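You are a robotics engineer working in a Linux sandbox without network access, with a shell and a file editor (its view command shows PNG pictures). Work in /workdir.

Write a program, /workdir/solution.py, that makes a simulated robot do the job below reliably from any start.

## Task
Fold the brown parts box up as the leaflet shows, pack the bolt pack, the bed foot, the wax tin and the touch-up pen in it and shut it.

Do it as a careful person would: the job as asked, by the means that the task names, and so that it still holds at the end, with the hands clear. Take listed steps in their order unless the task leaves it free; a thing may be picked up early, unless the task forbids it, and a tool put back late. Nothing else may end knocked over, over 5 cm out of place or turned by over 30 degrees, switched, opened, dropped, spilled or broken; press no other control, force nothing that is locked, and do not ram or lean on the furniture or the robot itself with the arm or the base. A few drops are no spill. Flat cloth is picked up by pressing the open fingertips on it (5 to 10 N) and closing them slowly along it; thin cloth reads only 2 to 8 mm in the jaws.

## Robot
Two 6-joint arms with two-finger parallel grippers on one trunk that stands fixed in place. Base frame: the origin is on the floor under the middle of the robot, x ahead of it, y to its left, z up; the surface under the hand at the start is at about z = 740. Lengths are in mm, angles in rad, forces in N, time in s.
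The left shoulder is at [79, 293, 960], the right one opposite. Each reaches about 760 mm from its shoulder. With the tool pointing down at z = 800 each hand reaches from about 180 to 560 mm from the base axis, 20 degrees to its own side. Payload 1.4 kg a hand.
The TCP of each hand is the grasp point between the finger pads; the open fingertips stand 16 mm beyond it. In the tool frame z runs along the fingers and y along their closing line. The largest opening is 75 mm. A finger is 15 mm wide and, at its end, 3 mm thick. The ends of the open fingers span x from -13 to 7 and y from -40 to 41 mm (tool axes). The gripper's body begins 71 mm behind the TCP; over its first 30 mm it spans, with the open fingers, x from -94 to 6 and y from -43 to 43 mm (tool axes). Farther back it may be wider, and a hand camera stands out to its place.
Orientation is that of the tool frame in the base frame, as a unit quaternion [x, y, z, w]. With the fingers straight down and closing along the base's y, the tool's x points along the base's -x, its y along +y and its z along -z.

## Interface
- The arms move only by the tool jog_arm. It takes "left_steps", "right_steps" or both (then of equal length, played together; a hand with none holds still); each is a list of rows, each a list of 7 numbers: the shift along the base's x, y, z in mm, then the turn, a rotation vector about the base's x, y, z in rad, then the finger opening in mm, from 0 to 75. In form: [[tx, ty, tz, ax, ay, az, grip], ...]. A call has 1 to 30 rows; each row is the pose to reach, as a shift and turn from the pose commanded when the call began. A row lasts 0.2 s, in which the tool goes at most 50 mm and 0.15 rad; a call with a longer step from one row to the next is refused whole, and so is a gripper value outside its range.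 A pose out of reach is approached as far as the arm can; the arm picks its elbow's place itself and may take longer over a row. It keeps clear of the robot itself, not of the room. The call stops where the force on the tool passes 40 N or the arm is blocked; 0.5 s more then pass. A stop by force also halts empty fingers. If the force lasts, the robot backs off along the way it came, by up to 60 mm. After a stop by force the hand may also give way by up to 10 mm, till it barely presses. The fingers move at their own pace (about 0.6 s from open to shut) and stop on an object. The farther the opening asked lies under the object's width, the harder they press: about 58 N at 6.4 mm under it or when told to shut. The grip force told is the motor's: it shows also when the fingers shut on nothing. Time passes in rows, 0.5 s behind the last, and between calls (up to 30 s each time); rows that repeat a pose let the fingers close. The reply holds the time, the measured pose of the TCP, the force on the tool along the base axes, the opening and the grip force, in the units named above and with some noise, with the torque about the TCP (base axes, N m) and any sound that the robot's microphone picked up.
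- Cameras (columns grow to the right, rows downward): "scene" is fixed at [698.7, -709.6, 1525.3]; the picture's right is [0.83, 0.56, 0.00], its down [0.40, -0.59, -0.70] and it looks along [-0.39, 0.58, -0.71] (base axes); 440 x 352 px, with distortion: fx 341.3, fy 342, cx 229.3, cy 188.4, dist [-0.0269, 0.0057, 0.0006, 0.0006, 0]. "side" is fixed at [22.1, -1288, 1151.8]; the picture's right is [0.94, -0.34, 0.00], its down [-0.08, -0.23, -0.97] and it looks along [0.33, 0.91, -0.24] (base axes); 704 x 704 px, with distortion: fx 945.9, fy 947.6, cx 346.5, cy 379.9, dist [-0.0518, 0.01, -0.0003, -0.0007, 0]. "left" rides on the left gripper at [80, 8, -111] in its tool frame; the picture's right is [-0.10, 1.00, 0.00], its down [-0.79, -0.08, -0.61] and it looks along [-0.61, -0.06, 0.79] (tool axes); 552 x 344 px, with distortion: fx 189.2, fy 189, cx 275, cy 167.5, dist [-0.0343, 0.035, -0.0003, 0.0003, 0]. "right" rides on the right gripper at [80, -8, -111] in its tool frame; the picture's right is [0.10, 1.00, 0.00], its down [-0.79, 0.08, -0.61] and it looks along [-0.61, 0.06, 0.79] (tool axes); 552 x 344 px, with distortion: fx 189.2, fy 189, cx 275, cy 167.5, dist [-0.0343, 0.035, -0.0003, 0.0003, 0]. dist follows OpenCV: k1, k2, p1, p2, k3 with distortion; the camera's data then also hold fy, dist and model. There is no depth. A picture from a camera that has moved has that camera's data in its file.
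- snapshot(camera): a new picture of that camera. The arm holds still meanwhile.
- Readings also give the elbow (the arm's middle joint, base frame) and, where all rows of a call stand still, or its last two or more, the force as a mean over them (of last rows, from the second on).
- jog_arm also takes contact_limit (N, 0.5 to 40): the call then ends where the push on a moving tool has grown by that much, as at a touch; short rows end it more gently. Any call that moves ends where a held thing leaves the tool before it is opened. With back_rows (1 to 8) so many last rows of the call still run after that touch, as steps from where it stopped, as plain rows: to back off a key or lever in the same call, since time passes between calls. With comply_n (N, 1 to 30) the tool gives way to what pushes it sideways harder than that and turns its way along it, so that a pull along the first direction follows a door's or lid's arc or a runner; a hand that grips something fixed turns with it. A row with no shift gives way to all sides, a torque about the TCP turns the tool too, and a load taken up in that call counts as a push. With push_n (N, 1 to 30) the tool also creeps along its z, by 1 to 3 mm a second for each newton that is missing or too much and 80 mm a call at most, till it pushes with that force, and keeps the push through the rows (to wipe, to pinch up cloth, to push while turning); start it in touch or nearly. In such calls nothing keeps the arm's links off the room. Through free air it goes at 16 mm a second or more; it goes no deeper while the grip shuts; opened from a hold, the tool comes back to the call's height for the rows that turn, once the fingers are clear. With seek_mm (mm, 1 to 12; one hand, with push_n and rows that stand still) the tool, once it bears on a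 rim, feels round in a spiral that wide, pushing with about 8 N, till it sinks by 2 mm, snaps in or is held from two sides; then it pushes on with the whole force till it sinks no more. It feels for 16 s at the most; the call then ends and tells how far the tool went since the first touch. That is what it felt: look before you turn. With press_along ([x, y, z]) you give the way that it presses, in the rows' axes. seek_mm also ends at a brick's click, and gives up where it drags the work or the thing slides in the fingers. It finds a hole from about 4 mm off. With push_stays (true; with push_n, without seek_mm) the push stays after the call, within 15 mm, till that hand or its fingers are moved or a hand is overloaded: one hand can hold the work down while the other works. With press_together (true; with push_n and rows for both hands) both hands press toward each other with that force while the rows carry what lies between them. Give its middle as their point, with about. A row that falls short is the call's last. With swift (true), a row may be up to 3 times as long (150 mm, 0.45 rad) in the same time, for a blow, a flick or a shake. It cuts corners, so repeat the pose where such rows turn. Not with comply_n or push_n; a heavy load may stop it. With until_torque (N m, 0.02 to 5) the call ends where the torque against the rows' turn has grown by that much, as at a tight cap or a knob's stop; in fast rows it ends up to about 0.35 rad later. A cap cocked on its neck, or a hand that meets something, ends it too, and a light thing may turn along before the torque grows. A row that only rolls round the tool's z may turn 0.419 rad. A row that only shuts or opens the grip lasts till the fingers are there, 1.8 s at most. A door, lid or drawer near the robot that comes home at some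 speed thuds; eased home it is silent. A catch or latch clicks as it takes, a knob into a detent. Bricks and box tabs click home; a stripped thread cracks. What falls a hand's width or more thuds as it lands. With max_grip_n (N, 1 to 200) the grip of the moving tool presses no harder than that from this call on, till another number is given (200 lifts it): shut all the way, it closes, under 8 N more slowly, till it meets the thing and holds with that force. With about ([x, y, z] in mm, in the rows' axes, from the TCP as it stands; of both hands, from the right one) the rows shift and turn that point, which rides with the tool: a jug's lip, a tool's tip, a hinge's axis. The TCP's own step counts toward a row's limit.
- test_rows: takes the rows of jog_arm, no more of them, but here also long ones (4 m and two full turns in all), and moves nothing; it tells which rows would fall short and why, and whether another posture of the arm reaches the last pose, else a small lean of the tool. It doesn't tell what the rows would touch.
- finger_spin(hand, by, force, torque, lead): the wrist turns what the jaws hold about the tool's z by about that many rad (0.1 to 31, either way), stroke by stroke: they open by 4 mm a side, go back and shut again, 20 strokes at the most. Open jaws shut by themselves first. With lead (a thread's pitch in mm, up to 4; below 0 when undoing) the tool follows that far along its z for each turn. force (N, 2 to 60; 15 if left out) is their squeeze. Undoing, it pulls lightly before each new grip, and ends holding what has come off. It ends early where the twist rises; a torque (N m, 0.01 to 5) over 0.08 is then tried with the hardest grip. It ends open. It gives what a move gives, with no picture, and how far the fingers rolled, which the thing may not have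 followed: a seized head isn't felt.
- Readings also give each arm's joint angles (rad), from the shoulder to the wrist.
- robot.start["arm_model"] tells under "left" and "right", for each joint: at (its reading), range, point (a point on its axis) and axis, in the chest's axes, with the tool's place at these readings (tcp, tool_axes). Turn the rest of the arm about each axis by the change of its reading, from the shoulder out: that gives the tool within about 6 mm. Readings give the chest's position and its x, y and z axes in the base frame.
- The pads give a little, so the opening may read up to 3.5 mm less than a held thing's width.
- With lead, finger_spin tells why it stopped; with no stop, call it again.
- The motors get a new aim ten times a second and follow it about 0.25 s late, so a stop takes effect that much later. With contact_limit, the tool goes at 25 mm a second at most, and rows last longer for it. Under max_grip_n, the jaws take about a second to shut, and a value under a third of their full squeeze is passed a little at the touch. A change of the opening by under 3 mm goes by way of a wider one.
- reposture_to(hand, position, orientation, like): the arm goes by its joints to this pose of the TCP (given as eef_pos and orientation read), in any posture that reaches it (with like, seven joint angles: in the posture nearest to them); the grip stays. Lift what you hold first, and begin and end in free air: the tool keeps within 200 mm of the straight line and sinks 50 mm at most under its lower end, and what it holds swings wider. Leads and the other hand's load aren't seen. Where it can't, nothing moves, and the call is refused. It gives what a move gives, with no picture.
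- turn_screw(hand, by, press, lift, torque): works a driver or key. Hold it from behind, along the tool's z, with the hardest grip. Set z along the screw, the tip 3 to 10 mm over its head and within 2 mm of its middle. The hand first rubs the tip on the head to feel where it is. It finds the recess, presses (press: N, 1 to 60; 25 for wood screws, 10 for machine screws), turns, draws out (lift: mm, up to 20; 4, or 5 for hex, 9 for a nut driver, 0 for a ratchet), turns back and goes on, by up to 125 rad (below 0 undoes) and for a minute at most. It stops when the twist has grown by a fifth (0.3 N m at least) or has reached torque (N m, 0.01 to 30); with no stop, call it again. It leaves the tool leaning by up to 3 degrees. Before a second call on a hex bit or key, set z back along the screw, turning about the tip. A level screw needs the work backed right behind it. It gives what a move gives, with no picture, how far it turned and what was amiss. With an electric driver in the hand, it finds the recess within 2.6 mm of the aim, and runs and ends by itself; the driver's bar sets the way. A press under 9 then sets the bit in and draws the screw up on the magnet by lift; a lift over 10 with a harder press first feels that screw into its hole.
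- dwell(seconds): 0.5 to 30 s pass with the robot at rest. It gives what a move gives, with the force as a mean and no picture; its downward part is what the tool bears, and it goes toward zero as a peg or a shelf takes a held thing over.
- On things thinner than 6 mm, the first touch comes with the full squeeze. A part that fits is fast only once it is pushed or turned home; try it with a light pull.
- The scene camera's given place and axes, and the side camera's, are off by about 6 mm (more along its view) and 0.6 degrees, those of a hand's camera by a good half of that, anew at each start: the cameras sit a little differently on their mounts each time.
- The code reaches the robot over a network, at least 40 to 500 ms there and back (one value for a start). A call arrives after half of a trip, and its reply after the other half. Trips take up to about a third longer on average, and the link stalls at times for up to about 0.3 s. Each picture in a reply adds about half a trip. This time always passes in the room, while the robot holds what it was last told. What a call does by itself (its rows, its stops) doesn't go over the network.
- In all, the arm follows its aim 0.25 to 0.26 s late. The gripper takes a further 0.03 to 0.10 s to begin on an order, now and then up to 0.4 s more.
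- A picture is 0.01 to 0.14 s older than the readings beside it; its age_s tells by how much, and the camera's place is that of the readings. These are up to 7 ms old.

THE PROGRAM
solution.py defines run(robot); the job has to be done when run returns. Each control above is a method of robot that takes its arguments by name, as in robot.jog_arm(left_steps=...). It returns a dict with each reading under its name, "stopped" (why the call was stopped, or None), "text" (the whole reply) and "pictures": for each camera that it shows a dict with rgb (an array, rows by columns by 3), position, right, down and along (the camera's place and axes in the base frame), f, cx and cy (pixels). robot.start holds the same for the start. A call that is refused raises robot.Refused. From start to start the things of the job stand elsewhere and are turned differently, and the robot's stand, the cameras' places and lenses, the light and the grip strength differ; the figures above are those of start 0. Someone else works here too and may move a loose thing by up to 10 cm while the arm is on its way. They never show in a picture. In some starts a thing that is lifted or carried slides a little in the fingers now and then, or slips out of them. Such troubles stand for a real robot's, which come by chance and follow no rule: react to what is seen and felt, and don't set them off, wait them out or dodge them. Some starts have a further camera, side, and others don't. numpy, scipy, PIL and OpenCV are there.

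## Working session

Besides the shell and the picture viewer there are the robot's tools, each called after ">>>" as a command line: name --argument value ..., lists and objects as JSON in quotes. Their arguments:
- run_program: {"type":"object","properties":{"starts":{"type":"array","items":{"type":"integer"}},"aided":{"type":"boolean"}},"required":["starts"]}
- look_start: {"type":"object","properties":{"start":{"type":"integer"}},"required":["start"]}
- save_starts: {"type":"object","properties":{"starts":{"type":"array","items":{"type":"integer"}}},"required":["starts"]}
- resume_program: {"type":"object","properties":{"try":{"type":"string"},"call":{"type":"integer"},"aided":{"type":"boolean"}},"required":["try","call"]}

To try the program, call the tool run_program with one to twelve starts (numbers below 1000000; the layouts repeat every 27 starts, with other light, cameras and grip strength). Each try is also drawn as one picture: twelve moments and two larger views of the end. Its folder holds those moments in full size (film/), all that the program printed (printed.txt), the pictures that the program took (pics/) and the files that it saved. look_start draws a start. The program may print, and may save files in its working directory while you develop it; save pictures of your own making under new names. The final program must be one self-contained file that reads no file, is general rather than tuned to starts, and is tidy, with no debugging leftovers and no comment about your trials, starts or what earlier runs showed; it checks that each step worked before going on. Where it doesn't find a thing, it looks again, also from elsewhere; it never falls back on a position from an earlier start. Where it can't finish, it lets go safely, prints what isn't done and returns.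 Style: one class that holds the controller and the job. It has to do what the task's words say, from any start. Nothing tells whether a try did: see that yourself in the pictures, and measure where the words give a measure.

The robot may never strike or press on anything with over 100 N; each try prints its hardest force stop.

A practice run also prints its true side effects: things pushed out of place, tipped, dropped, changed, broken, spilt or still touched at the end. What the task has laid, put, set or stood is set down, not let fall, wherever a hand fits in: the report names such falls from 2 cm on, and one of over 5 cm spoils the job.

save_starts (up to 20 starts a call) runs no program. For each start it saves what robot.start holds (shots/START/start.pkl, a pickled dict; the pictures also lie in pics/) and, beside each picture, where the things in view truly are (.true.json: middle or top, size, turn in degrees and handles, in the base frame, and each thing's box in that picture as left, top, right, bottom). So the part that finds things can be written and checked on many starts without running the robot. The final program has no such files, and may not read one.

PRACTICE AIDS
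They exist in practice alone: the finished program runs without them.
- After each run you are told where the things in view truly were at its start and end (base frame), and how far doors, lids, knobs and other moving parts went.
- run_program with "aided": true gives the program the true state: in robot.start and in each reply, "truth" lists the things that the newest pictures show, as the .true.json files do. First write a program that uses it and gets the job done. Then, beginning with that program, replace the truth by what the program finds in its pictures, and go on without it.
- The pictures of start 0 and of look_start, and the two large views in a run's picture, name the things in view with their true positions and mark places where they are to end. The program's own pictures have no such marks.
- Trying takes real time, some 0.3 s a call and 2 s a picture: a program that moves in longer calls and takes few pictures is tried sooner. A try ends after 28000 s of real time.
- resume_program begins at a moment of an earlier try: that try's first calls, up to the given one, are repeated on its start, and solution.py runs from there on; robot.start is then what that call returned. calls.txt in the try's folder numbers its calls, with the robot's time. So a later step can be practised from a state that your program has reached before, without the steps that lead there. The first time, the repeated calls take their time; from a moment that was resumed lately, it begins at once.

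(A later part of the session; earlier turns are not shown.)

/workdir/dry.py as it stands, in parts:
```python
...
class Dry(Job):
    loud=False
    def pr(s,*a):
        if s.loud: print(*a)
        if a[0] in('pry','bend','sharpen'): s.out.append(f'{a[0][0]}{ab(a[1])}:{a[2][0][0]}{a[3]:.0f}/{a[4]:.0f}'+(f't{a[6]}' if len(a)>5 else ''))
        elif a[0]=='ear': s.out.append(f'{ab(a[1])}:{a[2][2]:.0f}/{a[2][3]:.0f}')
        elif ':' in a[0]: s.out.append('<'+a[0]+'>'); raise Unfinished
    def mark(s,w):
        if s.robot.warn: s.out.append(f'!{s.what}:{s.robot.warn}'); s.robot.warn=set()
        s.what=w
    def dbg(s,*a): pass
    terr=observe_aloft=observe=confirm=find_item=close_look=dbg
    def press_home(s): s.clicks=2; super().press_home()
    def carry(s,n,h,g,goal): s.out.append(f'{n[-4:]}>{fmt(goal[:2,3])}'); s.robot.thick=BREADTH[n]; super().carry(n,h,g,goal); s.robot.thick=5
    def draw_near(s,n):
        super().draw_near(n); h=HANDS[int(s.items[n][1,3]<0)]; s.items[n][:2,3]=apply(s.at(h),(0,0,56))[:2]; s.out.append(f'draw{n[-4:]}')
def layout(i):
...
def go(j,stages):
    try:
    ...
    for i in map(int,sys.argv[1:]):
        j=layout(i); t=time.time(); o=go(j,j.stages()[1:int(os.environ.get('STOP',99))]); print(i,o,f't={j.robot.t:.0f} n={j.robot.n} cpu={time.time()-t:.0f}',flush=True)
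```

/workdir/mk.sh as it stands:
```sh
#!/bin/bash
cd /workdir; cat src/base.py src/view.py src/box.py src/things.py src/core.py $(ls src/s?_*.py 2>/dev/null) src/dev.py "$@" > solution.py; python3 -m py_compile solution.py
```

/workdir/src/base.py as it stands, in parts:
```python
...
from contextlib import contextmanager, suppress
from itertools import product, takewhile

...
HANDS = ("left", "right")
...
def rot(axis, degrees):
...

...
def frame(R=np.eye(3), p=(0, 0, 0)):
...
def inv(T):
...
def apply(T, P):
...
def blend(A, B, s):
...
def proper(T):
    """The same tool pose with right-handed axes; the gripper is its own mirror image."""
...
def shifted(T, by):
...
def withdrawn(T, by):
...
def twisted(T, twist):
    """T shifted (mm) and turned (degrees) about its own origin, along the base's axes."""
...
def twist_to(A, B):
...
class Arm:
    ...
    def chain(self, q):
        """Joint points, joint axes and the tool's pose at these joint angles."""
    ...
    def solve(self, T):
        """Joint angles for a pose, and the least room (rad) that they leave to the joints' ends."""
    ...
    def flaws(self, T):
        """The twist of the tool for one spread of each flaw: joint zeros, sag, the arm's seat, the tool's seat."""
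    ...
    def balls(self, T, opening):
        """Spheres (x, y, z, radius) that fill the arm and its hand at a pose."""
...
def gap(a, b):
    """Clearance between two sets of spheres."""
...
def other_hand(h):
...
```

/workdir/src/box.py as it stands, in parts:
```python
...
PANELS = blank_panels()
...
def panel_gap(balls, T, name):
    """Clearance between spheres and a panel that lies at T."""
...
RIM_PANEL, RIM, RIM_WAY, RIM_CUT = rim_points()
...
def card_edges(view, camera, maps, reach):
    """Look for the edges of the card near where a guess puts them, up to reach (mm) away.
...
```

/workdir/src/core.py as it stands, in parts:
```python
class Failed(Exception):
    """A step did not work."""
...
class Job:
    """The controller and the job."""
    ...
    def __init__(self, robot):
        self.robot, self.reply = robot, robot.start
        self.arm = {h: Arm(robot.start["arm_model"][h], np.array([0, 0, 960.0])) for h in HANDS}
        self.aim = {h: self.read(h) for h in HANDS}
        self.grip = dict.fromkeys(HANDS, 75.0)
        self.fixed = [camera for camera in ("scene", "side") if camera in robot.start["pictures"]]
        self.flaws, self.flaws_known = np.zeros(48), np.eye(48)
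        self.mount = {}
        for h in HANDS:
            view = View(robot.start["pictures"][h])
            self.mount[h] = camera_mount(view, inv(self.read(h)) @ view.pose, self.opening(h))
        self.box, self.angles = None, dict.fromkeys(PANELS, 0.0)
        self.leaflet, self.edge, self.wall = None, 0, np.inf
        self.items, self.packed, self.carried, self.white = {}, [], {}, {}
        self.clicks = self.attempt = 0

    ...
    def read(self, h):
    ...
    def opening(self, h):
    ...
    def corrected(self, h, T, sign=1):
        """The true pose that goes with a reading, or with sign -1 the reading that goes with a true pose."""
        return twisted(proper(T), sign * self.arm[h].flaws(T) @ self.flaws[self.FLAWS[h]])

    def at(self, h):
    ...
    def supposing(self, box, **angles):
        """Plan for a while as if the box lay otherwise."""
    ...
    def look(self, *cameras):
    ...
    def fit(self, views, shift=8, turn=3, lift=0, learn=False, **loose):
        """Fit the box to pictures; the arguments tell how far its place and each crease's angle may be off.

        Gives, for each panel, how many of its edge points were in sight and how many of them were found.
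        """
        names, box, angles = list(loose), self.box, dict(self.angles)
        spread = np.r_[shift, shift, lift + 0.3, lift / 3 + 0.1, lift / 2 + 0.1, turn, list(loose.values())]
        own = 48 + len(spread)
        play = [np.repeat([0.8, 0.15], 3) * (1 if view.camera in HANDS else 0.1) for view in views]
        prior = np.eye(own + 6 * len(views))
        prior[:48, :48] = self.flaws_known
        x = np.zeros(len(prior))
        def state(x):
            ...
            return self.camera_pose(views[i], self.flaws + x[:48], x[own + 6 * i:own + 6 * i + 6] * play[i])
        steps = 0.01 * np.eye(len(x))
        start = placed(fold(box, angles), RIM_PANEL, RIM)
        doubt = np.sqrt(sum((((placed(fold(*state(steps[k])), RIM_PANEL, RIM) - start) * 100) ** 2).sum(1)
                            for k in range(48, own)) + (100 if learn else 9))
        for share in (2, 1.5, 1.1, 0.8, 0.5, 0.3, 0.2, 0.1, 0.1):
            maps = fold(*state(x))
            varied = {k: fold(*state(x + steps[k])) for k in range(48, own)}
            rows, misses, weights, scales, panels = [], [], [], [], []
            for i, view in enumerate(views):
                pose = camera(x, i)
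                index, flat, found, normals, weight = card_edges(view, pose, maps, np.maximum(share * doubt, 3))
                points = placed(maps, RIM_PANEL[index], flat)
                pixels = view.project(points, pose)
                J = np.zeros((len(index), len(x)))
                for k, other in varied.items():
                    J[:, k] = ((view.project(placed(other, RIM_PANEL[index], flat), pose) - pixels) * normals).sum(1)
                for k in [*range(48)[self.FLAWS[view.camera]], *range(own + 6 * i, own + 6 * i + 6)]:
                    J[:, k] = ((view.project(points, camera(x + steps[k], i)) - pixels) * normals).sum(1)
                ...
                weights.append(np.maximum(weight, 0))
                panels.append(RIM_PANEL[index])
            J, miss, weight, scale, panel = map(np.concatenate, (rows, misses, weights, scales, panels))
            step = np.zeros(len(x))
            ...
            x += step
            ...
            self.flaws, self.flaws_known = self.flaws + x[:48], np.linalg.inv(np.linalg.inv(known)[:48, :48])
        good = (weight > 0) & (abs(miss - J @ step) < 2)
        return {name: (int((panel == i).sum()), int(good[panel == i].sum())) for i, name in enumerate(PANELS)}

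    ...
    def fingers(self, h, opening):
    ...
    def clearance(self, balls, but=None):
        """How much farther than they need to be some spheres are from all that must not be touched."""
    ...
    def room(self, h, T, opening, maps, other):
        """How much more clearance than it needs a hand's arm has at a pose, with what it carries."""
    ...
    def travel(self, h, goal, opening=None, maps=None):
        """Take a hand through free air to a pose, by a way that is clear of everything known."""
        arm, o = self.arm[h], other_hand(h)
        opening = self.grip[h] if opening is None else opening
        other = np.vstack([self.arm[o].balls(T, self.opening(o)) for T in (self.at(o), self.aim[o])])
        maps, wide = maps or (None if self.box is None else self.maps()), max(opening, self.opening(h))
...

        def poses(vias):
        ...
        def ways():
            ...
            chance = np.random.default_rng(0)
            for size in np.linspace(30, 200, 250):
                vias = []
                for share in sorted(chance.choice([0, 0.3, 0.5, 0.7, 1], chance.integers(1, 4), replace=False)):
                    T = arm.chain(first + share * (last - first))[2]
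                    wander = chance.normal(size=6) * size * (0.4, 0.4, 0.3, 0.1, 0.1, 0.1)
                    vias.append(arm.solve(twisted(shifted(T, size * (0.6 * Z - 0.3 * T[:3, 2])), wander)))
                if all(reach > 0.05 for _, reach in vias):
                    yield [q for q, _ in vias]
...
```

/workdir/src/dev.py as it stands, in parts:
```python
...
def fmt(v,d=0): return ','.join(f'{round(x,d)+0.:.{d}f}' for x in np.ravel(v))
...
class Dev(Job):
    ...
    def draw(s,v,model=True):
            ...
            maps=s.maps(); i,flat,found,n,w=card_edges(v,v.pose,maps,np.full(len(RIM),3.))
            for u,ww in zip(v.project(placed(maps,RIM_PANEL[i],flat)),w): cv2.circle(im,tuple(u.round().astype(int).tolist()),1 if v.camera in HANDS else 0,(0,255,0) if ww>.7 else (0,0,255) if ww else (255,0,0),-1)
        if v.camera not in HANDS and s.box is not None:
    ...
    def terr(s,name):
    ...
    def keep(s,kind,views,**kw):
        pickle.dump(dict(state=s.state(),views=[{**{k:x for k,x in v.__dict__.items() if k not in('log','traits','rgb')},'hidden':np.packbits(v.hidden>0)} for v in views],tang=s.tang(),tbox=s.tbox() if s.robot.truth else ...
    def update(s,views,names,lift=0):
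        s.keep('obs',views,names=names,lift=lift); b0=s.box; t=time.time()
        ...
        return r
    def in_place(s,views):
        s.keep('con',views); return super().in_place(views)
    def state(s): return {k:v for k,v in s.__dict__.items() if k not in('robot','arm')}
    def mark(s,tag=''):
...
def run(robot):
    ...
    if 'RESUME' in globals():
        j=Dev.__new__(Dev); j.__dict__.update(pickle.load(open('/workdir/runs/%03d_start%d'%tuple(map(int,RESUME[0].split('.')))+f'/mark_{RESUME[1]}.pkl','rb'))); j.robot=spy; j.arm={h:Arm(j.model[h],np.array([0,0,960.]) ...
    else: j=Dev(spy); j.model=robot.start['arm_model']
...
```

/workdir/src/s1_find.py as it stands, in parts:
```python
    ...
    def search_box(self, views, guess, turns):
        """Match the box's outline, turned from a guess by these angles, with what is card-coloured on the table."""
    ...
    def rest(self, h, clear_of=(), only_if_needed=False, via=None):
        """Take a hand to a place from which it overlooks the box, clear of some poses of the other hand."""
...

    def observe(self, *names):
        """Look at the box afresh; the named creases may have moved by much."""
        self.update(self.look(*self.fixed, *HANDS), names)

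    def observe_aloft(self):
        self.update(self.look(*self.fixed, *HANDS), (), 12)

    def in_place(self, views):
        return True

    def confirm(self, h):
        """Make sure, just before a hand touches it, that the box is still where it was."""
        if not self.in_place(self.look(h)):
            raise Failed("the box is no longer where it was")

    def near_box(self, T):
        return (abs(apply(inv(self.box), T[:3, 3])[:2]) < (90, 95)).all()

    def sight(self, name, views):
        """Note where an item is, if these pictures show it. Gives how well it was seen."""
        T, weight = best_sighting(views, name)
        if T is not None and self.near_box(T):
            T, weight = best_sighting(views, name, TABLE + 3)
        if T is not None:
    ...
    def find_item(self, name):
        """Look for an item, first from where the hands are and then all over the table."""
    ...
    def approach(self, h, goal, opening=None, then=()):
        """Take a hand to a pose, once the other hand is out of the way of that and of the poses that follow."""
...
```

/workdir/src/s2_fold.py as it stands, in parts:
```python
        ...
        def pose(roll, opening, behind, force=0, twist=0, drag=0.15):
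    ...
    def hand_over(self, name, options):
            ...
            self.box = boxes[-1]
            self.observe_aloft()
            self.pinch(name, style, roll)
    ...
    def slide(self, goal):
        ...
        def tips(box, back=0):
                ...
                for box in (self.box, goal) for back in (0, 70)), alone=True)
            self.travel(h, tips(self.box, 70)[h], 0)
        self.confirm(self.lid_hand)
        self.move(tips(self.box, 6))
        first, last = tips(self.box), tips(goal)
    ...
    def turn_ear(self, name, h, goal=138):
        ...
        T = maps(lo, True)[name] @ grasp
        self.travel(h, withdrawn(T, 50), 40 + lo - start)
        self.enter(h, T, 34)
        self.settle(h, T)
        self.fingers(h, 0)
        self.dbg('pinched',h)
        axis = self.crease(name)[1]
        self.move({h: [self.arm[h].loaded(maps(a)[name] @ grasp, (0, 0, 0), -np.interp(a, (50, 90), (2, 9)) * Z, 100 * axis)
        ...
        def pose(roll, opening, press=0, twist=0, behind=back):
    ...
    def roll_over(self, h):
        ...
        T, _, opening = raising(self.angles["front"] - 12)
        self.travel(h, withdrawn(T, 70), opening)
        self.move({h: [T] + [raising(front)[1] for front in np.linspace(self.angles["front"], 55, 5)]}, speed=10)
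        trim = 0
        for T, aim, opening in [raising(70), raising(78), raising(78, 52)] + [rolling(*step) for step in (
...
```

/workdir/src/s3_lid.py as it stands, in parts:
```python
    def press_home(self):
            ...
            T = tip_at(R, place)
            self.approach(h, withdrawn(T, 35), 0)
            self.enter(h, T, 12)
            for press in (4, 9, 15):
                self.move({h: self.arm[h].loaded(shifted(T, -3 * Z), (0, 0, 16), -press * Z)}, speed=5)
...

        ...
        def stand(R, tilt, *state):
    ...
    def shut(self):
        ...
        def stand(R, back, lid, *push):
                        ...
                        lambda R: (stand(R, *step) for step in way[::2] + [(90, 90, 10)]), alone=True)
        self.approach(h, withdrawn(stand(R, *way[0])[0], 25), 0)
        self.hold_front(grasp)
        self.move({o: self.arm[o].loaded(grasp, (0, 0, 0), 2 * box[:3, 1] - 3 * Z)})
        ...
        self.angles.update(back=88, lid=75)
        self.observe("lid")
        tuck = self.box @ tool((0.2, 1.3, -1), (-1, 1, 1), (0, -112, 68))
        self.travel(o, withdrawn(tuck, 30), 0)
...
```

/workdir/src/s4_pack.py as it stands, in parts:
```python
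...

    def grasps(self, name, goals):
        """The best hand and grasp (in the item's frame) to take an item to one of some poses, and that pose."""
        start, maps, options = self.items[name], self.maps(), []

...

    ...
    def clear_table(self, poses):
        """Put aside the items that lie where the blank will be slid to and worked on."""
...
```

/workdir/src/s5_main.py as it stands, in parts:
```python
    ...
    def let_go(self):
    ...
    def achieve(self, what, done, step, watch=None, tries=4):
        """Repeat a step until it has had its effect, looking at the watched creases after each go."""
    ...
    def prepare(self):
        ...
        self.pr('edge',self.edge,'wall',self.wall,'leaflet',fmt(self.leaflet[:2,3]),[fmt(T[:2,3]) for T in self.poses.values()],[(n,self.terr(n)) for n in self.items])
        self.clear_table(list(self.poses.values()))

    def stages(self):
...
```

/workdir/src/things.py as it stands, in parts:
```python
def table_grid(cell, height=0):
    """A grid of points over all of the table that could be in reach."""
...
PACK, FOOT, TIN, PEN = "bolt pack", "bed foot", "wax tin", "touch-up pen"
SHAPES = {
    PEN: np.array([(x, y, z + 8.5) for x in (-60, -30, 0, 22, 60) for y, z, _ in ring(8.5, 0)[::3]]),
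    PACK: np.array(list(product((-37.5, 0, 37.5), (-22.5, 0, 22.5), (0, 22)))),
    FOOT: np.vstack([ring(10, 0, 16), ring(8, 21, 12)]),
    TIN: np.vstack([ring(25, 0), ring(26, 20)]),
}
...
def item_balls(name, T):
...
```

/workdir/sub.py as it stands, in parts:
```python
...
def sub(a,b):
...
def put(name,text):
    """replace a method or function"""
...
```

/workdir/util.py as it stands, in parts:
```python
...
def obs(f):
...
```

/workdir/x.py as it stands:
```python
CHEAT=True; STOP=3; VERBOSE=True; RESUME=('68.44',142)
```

View /workdir/v/a.png

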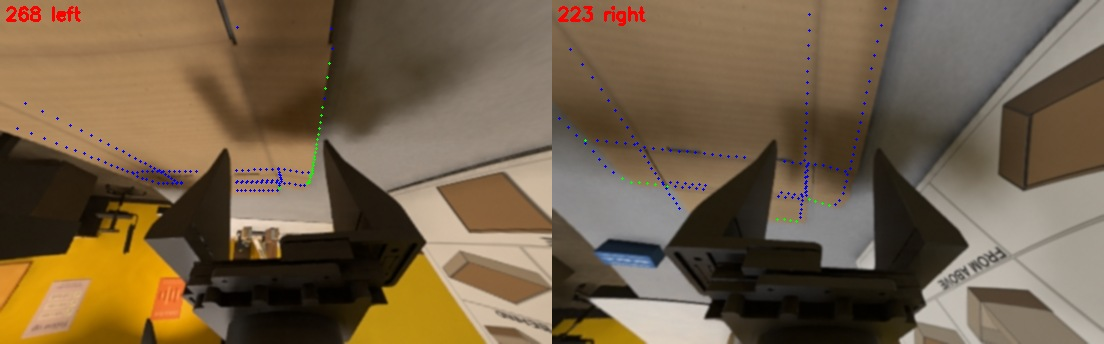

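```bash
cd /workdir && python3 - <<'E'
from sub import *
sub("(0,0,255) if ww else","(0,0,255) if ww>0 else")
sub('''        return twisted(proper(T), sign * self.arm[h].flaws(T) @ self.flaws[self.FLAWS[h]])''',
'''        return twisted(proper(T), sign * (self.arm[h].flaws(T) @ self.flaws[self.FLAWS[h]] + self.trim.get(h, 0)))''')
sub("        self.mount = {}\n","        self.mount, self.trim = {}, {}\n")
sub("        arm, o = self.arm[h], other_hand(h)\n        opening = self.grip","        arm, o = self.arm[h], other_hand(h)\n        self.trim.pop(h, None)\n        opening = self.grip")
sub('''        Gives, for each panel, how many of its edge points were in sight and how many of them were found.''','''        Gives the share of the edge points in sight that were found.''')
sub('''        good = (weight > 0) & (abs(miss - J @ step) < 2)
        return {name: (int((panel == i).sum()), int(good[panel == i].sum())) for i, name in enumerate(PANELS)}''',
'''        return np.sum((weight > 0) & (abs(miss - J @ step) < 2)) / (len(miss) + 5)''')
sub("rows, misses, weights, scales, panels = [], [], [], [], []","rows, misses, weights, scales = [], [], [], []")
sub("                panels.append(RIM_PANEL[index])\n","")
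sub("J, miss, weight, scale, panel = map(np.concatenate, (rows, misses, weights, scales, panels))","J, miss, weight, scale = map(np.concatenate, (rows, misses, weights, scales))")
put('update','''    def agreement(self, views, **angles):
        """How many more of the box's edge points are found than missed, if its creases stand at these angles."""
        maps = self.maps(**angles)
        return sum(card_edges(view, view.pose, maps, np.full(len(RIM), 4))[4].sum() for view in views)

    def looseness(self, names=()):
        return {**{name: 4 for name, angle in self.angles.items() if abs(angle) > 3}, **dict.fromkeys(names, 12)}

    def update(self, views, names=(), lift=0):
        """Fit the box to pictures, trying all angles for the named creases. Gives the share of its edges found."""
        share, changed = self.fit(views, lift=lift, **self.looseness(names)), False
        for name in names:
            scores = {angle: self.agreement(views, **{name: angle}) for angle in range(-16, 121, 8)}
            angle = max(scores, key=scores.get)
            if scores[angle] > self.agreement(views) + 8:
                self.angles[name], changed = angle, True
        return self.fit(views, lift=lift, **self.looseness(names)) if changed else share
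''')
put('observe','''    def observe(self, *names):
        """Look at the box afresh; the named creases may have moved by much. If it is not there, search for it."""
        box, angles = self.box, dict(self.angles)
        if self.update(self.look(*self.fixed, *HANDS), names) > 0.66:
            return
        self.let_go()
        self.box, self.angles = box, angles
        for h in HANDS:
            with suppress(Failed):
                self.rest(h)
        views, found = self.look(*self.fixed, *HANDS), []
        for guess in (box, self.search_box(views, box, range(-60, 61, 4))):
            with self.supposing(guess):
                found.append((self.update(views, names), self.box, self.angles))
        _, self.box, self.angles = max(found, key=lambda state: state[0])
''')
put('observe_aloft','')
sub("self.observe_aloft()","self.update(self.look(*self.fixed, *HANDS), lift=12)")
put('in_place','')
put('confirm','''    def confirm(self, h):
        """Just before a hand touches the box, see that it is still there, and trim the hand's aim by what is seen."""
        views, box, ahead = self.look(h), self.box, (0, 0, 60)
        with self.supposing(box):
            share = self.fit(views, 5, 1, 2, **self.looseness())
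            miss = apply(box @ inv(self.box) @ views[0].pose @ inv(self.mount[h]), ahead) - apply(self.at(h), ahead)
        self.pr('con',h[0],f'{share:.2f}',fmt(miss))
        if share > 0.6 and np.linalg.norm(miss) < 14:
            self.trim[h] = self.trim.get(h, 0) + np.r_[miss, 0, 0, 0]
        elif self.update(self.look(*self.fixed, *HANDS)) < 0.6 or np.linalg.norm(twist_to(box, self.box)) > 10:
            self.box = box
            raise Failed("the box is no longer where it was")
''')
sub('''    def in_place(s,views):
        s.keep('con',views); return super().in_place(views)
''','')
sub("def update(s,views,names,lift=0):","def update(s,views,names=(),lift=0):")
sub("j.poses={n:","j.__dict__.setdefault('trim',{}); j.poses={n:")
s=open('dry.py').read().replace("terr=observe_aloft=observe=confirm=find_item=close_look=dbg","terr=observe=confirm=find_item=close_look=look=dbg\n    trim={}\n    def update(s,*a,**k): return 1"); open('dry.py','w').write(s)
E
cat > t20.py <<'E'
from util import *
import glob
for run in ('068_start35','068_start44','069_start44'):
  o=[]
  for f in sorted(glob.glob(f'runs/{run}/con_*.pkl')):
    j,V,d=obs(f); j.trim={}; j.look=lambda *a:V; j.pr=lambda *a:o.append(f[-7:-4]+a[1]+a[2][1:]+'('+a[3]+')'); j.update=lambda *a:1
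    Job.confirm(j,V[0].camera)
  print(run,*o)
E
time python3 t20.py
```

```text
068_start35 090l.78(0,-1,0) 103l.77(5,-1,0) 116l.83(0,-2,-6) 130l.76(2,1,-6) 144l.77(2,0,-6) 158l.82(1,-1,-6) 172l.81(2,0,-7) 185l.80(2,-1,-7) 199l.81(2,0,-6) 211l.82(1,0,-6) 223l.80(2,1,-5) 238l.81(1,-3,-9) 253l.75(2,-3,-8) 268l.77(0,2,-8)
068_start44 119l.76(-1,0,1) 135l.81(-4,-1,0) 149l.93(-2,5,0) 164l.91(-2,-2,-1) 178l.90(-1,1,-2) 192l.93(-1,2,-2) 206l.92(-1,2,-2) 223r.84(-9,5,0) 238l.75(-1,1,1) 257r.75(-3,-3,-1) 274l.84(-4,8,-3) 289r.86(-4,1,0) 307l.77(2,-3,-3) 324l.80(-2,-2,1) 340l.85(-1,-2,1) 355r.83(-3,3,-1) 370r.84(-4,3,1) 385r.86(-3,4,-2) 400r.84(-4,3,-1) 415r.88(-3,1,1) 430l.80(3,-3,1) 444l.79(3,-3,3) 476r.87(-3,2,-3) 513l.87(-2,-2,2) 528l.81(-2,4,-1) 533r.94(-3,2,0) 551r.94(-3,-2,1) 566l.87(-4,2,1) 632l.89(-2,-1,2) 648l.87(-4,-1,0) 661l.91(0,-3,1) 677l.82(0,-2,2) 692l.85(-1,-2,3) 706l.83(-1,-1,4) 720l.83(0,-2,5) 735l.84(-1,-1,4) 749l.71(-1,-2,2) 764l.69(-1,-3,2) 779l.74(-1,-2,2) 794l.87(-1,-1,1) 808l.85(-1,-1,4) 822l.84(-1,-1,4)
069_start44 145l.79(-4,-2,3) 157r.74(-6,3,-1) 174r.78(-4,4,-2) 191r.79(-7,3,0) 209r.82(-6,3,0) 221l.86(0,-2,0) 243r.86(-1,1,-3) 260r.87(-3,2,-1) 277r.80(-3,1,1) 293l.89(-7,8,-3)
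real	0m7.514s
user	0m9.715s
sys	0m0.060s
```

```bash
cd /workdir && python3 - <<'E'
from sub import *
sub('''        self.observe("lid")
''','''        self.update(self.look(*self.fixed, *HANDS), ["lid"])
''')
sub('''        self.travel(h, withdrawn(T, 50), 40 + lo - start)
''','''        self.travel(h, withdrawn(T, 50), 40 + lo - start)
        self.confirm(h)
''')
sub('''        self.travel(h, withdrawn(T, 70), opening)
''','''        self.travel(h, withdrawn(T, 70), opening)
        self.confirm(h)
''')
sub('''            self.approach(h, withdrawn(T, 35), 0)
''','''            self.approach(h, withdrawn(T, 35), 0)
            self.confirm(h)
''')
sub('''            self.travel(h, tips(self.box, 70)[h], 0)
        self.confirm(self.lid_hand)
''','''            self.travel(h, tips(self.box, 70)[h], 0)
            self.confirm(h)
''')
s=open('dry.py').read().replace("o=go(j,j.stages()[1:int(os.environ.get('STOP',99))])","S=j.stages()[1:int(os.environ.get('STOP',99))]\n        if os.environ.get('LATE'): S[1:5]=[j.skip]\n        o=go(j,S)").replace("    def press_home","    def skip(s): s.box=s.poses['back']; s.angles={n:0 if n in('base','back','lid') else 88 for n in PANELS}\n    def press_home"); open('dry.py','w').write(s)
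E
cat > t21.py <<'E'
from dry import *
import traceback
class D(Dry):
    def travel(s,h,goal,opening=None,maps=None):
        try: super().travel(h,goal,opening,maps)
        except Failed as e:
            o=other_hand(h); other=s.arm[o].balls(s.at(o),s.opening(o)); m=s.maps()
            def why(T):
                b=s.arm[h].balls(T,75); return fmt(T[:3,3]),fmt(np.degrees(s.arm[h].solve(T)[0])),round(s.room(h,T,75,m,other)),min([(round(panel_gap(b,m[n],n).min()-14),n) for n in PANELS]+[(round(gap(b,other)-30),'arm'),(round(s.clearance(b)-5),'clr')])
            print([f.name for f in traceback.extract_stack()[-4:-1]],e,why(s.at(h)),why(proper(goal))); raise
for i in map(int,sys.argv[1:]):
    j=layout(i); j.__class__=D; S=j.stages()[1:]; S[1:5]=[j.skip]; print(i,go(j,S))
E
time (echo 21 22 8 3 | xargs -n1 -P2 python3 t21.py)
```

```text
['carry', 'carry', 'set_down'] the left hand found no clear way ('328,440,804', '-24,27,114,39,90,-24', 24, (24, 'clr')) ('383,-21,837', '48,55,56,69,90,-42', 22, (42, 'side-'))
21  pen>330,440 foot>450,-460  tin>540,380  pen>383,-23 <packing the touch-up pen: the left hand found no clear way> GAVE UP 
['carry', 'carry', 'set_down'] the left hand found no clear way ('603,329,807', '2,63,50,58,91,-86', 30, (70, 'lid')) ('337,-1,839', '46,50,66,71,97,46', 13, (32, 'back ear-'))
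22  pen>480,440 pack>480,-460 foot>360,-460  pen>383,-23 pack>426,-25 foot>339,-56  tin>339,13 <packing the wax tin: the left hand found no clear way> GAVE UP 
['carry', 'carry', 'set_down'] the left hand found no clear way ('509,411,804', '-10,57,60,63,90,-55', 31, (99, 'lid')) ('416,-21,837', '46,64,39,77,90,-44', 22, (37, 'arm'))
8  pen>510,410 foot>420,-460  pen>416,-23 <packing the touch-up pen: the left hand found no clear way> GAVE UP 
['carry', 'carry', 'set_down'] the left hand found no clear way ('444,432,804', '-20,48,78,55,90,8', 31, (55, 'clr')) ('383,-21,837', '48,55,56,69,90,-42', 22, (42, 'side-'))
3 pack>390,-460 foot>510,-460  pen>383,-23 <packing the touch-up pen: the left hand found no clear way> GAVE UP 
real	0m35.206s
user	1m1.490s
sys	0m0.226s
```

```bash
cd /workdir && python3 - <<'E'
from sub import *
sub('''            for size in np.linspace(30, 200, 250):
                vias = []
                for share in sorted(chance.choice([0, 0.3, 0.5, 0.7, 1], chance.integers(1, 4), replace=False)):
                    T = arm.chain(first + share * (last - first))[2]
                    wander = chance.normal(size=6) * size * (0.4, 0.4, 0.3, 0.1, 0.1, 0.1)
                    vias.append(arm.solve(twisted(shifted(T, size * (0.6 * Z - 0.3 * T[:3, 2])), wander)))
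''','''            for size in np.linspace(30, 260, 700):
                vias, swing = [], chance.choice([0, 0, 0.5, 1])
                for share in sorted(chance.choice([0, 0.3, 0.5, 0.7, 1], chance.integers(1, 4), replace=False)):
                    T = arm.chain(first + share * (last - first) - swing * size / 300 * np.eye(6)[1])[2]
                    wander = chance.normal(size=6) * size * (0.4, 0.4, 0.3, 0.1, 0.1, 0.1) * (1 - swing / 2)
                    vias.append(arm.solve(twisted(shifted(T, (1 - swing) * size * (0.6 * Z - 0.3 * T[:3, 2])), wander)))
''')
E
time (echo 21 22 8 3 26 6 17 0| xargs -n1 -P2 python3 t21.py)
```

```text
['achieve', 'shut', 'approach'] the left hand found no clear way ('337,14,837', '44,43,78,59,90,14', 20, (20, 'side-')) ('359,216,870', '-13,31,117,40,27,0', -18, (-18, 'lid'))
21  pen>330,440 foot>450,-460  tin>540,380  pen>383,-23 pack>426,-25 foot>339,-56  tin>339,13 <shutting the lid: the left hand found no clear way> GAVE UP 
['achieve', 'shut', 'approach'] the left hand found no clear way ('337,-1,839', '46,50,66,71,97,46', 32, (32, 'back ear-')) ('359,216,870', '-13,31,117,40,27,0', -18, (-18, 'lid'))
22  pen>480,440 pack>480,-460 foot>360,-460  pen>383,-23 pack>426,-25 foot>339,-56  tin>339,13 <shutting the lid: the left hand found no clear way> GAVE UP 
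['achieve', 'shut', 'approach'] the left hand found no clear way ('370,14,837', '41,49,68,63,90,11', 20, (20, 'side-')) ('392,216,870', '-12,36,108,42,26,2', -18, (-18, 'lid'))
8  pen>510,410 foot>420,-460  pen>416,-23 drawpack pack>459,-25 foot>372,-56 draw tin  tin>372,13 <shutting the lid: the left hand found no clear way> GAVE UP 
['achieve', 'shut', 'approach'] the left hand found no clear way ('337,14,837', '44,43,78,59,90,14', 20, (20, 'side-')) ('359,216,870', '-13,31,117,40,27,0', -18, (-18, 'lid'))
3 pack>390,-460 foot>510,-460  pen>383,-23 pack>426,-25 foot>339,-56  tin>339,13 <shutting the lid: the left hand found no clear way> GAVE UP 
26  pen>390,440 foot>480,-430  pen>383,23 drawpack drawpack drawpack <packing the bolt pack: the bolt pack cannot be grasped> GAVE UP 
['achieve', 'shut', 'approach'] the right hand found no clear way ('307,-295,969', '-10,1,107,70,68,-24', 42, (42, 'flap')) ('359,-216,870', '-13,31,117,40,27,-1', -18, (-18, 'lid'))
6  pen>390,440 foot>360,-430  pen>383,23 pack>426,25 foot>339,56  tin>339,-13 <shutting the lid: the right hand found no clear way> GAVE UP 
['achieve', 'shut', 'approach'] the left hand found no clear way ('337,14,837', '44,43,78,59,90,14', 20, (20, 'side-')) ('359,216,870', '-13,31,117,40,27,0', -18, (-18, 'lid'))
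0  pen>360,440  pen>383,-23 pack>426,-25 foot>339,-56  tin>339,13 <shutting the lid: the left hand found no clear way> GAVE UP 
['achieve', 'shut', 'approach'] the left hand found no clear way ('337,14,837', '44,43,78,59,90,14', 20, (20, 'side-')) ('359,216,870', '-13,31,117,40,27,0', -18, (-18, 'lid'))
17  pen>270,380 foot>480,-460  tin>540,380  pen>383,-23 pack>426,-25 foot>339,-56  tin>339,13 <shutting the lid: the left hand found no clear way> GAVE UP 
real	1m22.463s
user	2m35.397s
sys	0m0.315s
```

```bash
cd /workdir && python3 - <<'E'
from sub import *
sub('''        self.approach(h, withdrawn(stand(R, *way[0])[0], 25), 0)
''','''        self.fingers(h, 0)
        self.approach(h, withdrawn(stand(R, *way[0])[0], 25), 0)
''')
E
cat > t22.py <<'E'
from dry import *
j=layout(26); print({n:fmt(T[:2,3])+'/%.0f'%np.degrees(np.arctan2(T[1,0],T[0,0])) for n,T in j.items.items()},fmt(j.leaflet[:2,3]),fmt(j.leaflet[:2,0],2),j.edge,j.wall)
go(j,[j.prepare,j.skip,j.fold_back])
for k in range(3):
    j.draw_near(PACK); T=j.items[PACK]; print(fmt(T[:2,3]),j.clearance(item_balls(PACK,T),PACK),bool(j.grasps(PACK,[T])))
E
python3 t22.py & python3 t21.py 21; wait
```

```text
{'touch-up pen': '382,400/-148', 'bolt pack': '659,-207/8', 'bed foot': '482,-290/-94', 'wax tin': '345,539/41'} 576,170 0.09,-1.00 188.0 713.0
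534,-226 139.54564379541722 True
457,-237 136.46459280198235 True
381,-248 137.10860335889163 True
21  pen>330,440 foot>450,-460  tin>540,380  pen>383,-23 pack>426,-25 foot>339,-56  tin>339,13
```

```bash
cd /workdir && python3 - <<'E'
from sub import *
sub('''    def grasps(self, name, goals):
        """The best hand and grasp (in the item's frame) to take an item to one of some poses, and that pose."""
        start, maps, options = self.items[name], self.maps(), []''','''    def grasps(self, name, start, goals):
        """The best hand and grasp (in the item's frame) to take an item to one of some poses, and that pose."""
        maps, options = self.maps(), []''')
put('take_to','''    def blank_gap(self, name, T):
        """How much farther than it needs to be an item is from where the blank will be slid to and worked on."""
        poses, balls = list(self.poses.values()), item_balls(name, T)
        swept = [(blend(a, b, s), 14) for a, b in zip([self.box, *poses], poses) for s in (0.2, 0.4, 0.6, 0.8)]
        return min(panel_gap(balls, box, panel).min() - need for box, need in swept + [(box, 32) for box in poses]
                   for panel in PANELS)

    def free_places(self, name):
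        """The poses on the table in which an item is out of everything's way, the handiest first."""
        spots = table_grid(30).reshape(-1, 3)
        spots = spots[(spots[:, 0] > self.edge + 65) & (spots[:, 1] > self.wall - 1220)]
        reach = np.linalg.norm(abs(spots[:, :2]) - self.arm["left"].point[0, :2], axis=1)
        cost = np.linalg.norm(spots - self.items[name][:3, 3], axis=1) + 2 * np.maximum(reach - 450, 0)
        for spot in spots[[i for i in np.argsort(cost) if 200 < reach[i] < 580]]:
            ball = np.array([[*spot, 35]])
            if self.clearance(ball, name) > 25 and all(panel_gap(ball, self.box, panel) > 15 for panel in PANELS):
                turned = (frame(rot(Z, turn), spot) for turn in range(0, 360, 45))
                yield from (T for T in turned if self.blank_gap(name, T) > 8 and self.clearance(item_balls(name, T), name) > 25)

    def take_to(self, name, goals):
        """Move an item to one of some poses. If need be, it is first drawn nearer or laid down another way round."""
        for _ in range(4):
            self.find_item(name)
            start = self.items[name]
            self.pr('item',name,fmt(self.items[name][:2,3]),self.terr(name))
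            if plan := self.grasps(name, start, goals):
                return self.carry(name, *plan)
            stops = islice((T for T in islice(self.free_places(name), 400) if self.grasps(name, T, goals)), 30)
            if plan := self.grasps(name, start, [start]) and self.grasps(name, start, list(stops)):
                self.carry(name, *plan)
            else:
                self.draw_near(name)
        raise Failed(f"the {name} cannot be grasped")
''')
put('clear_table','''    def clear_table(self):
        """Put aside the items that lie where the blank will be slid to and worked on."""
        def put_aside():
            self.find_item(name)
            self.take_to(name, list(islice(self.free_places(name), 64)))
            self.find_item(name)
        for name in SHAPES:
            self.achieve(f"finding the {name}", lambda: name in self.items, lambda: self.find_item(name))
        for name in SHAPES:
            self.achieve(f"putting the {name} aside",
                         lambda: name in self.items and self.blank_gap(name, self.items[name]) > 0, put_aside)
''')
sub('self.clear_table(list(self.poses.values()))','self.clear_table()')
sub('import product, takewhile','import islice, product, takewhile')
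E
python3 t21.py 26;  echo "VERBOSE=('ro ','drawn','tipped','raised','half','tuck','down','pressed')" > x.py && ./mk.sh x.py
```

```text
26  pen>390,440 foot>480,-430  pen>383,23 pack>630,-220 pack>426,25 foot>339,56  tin>339,-13
```

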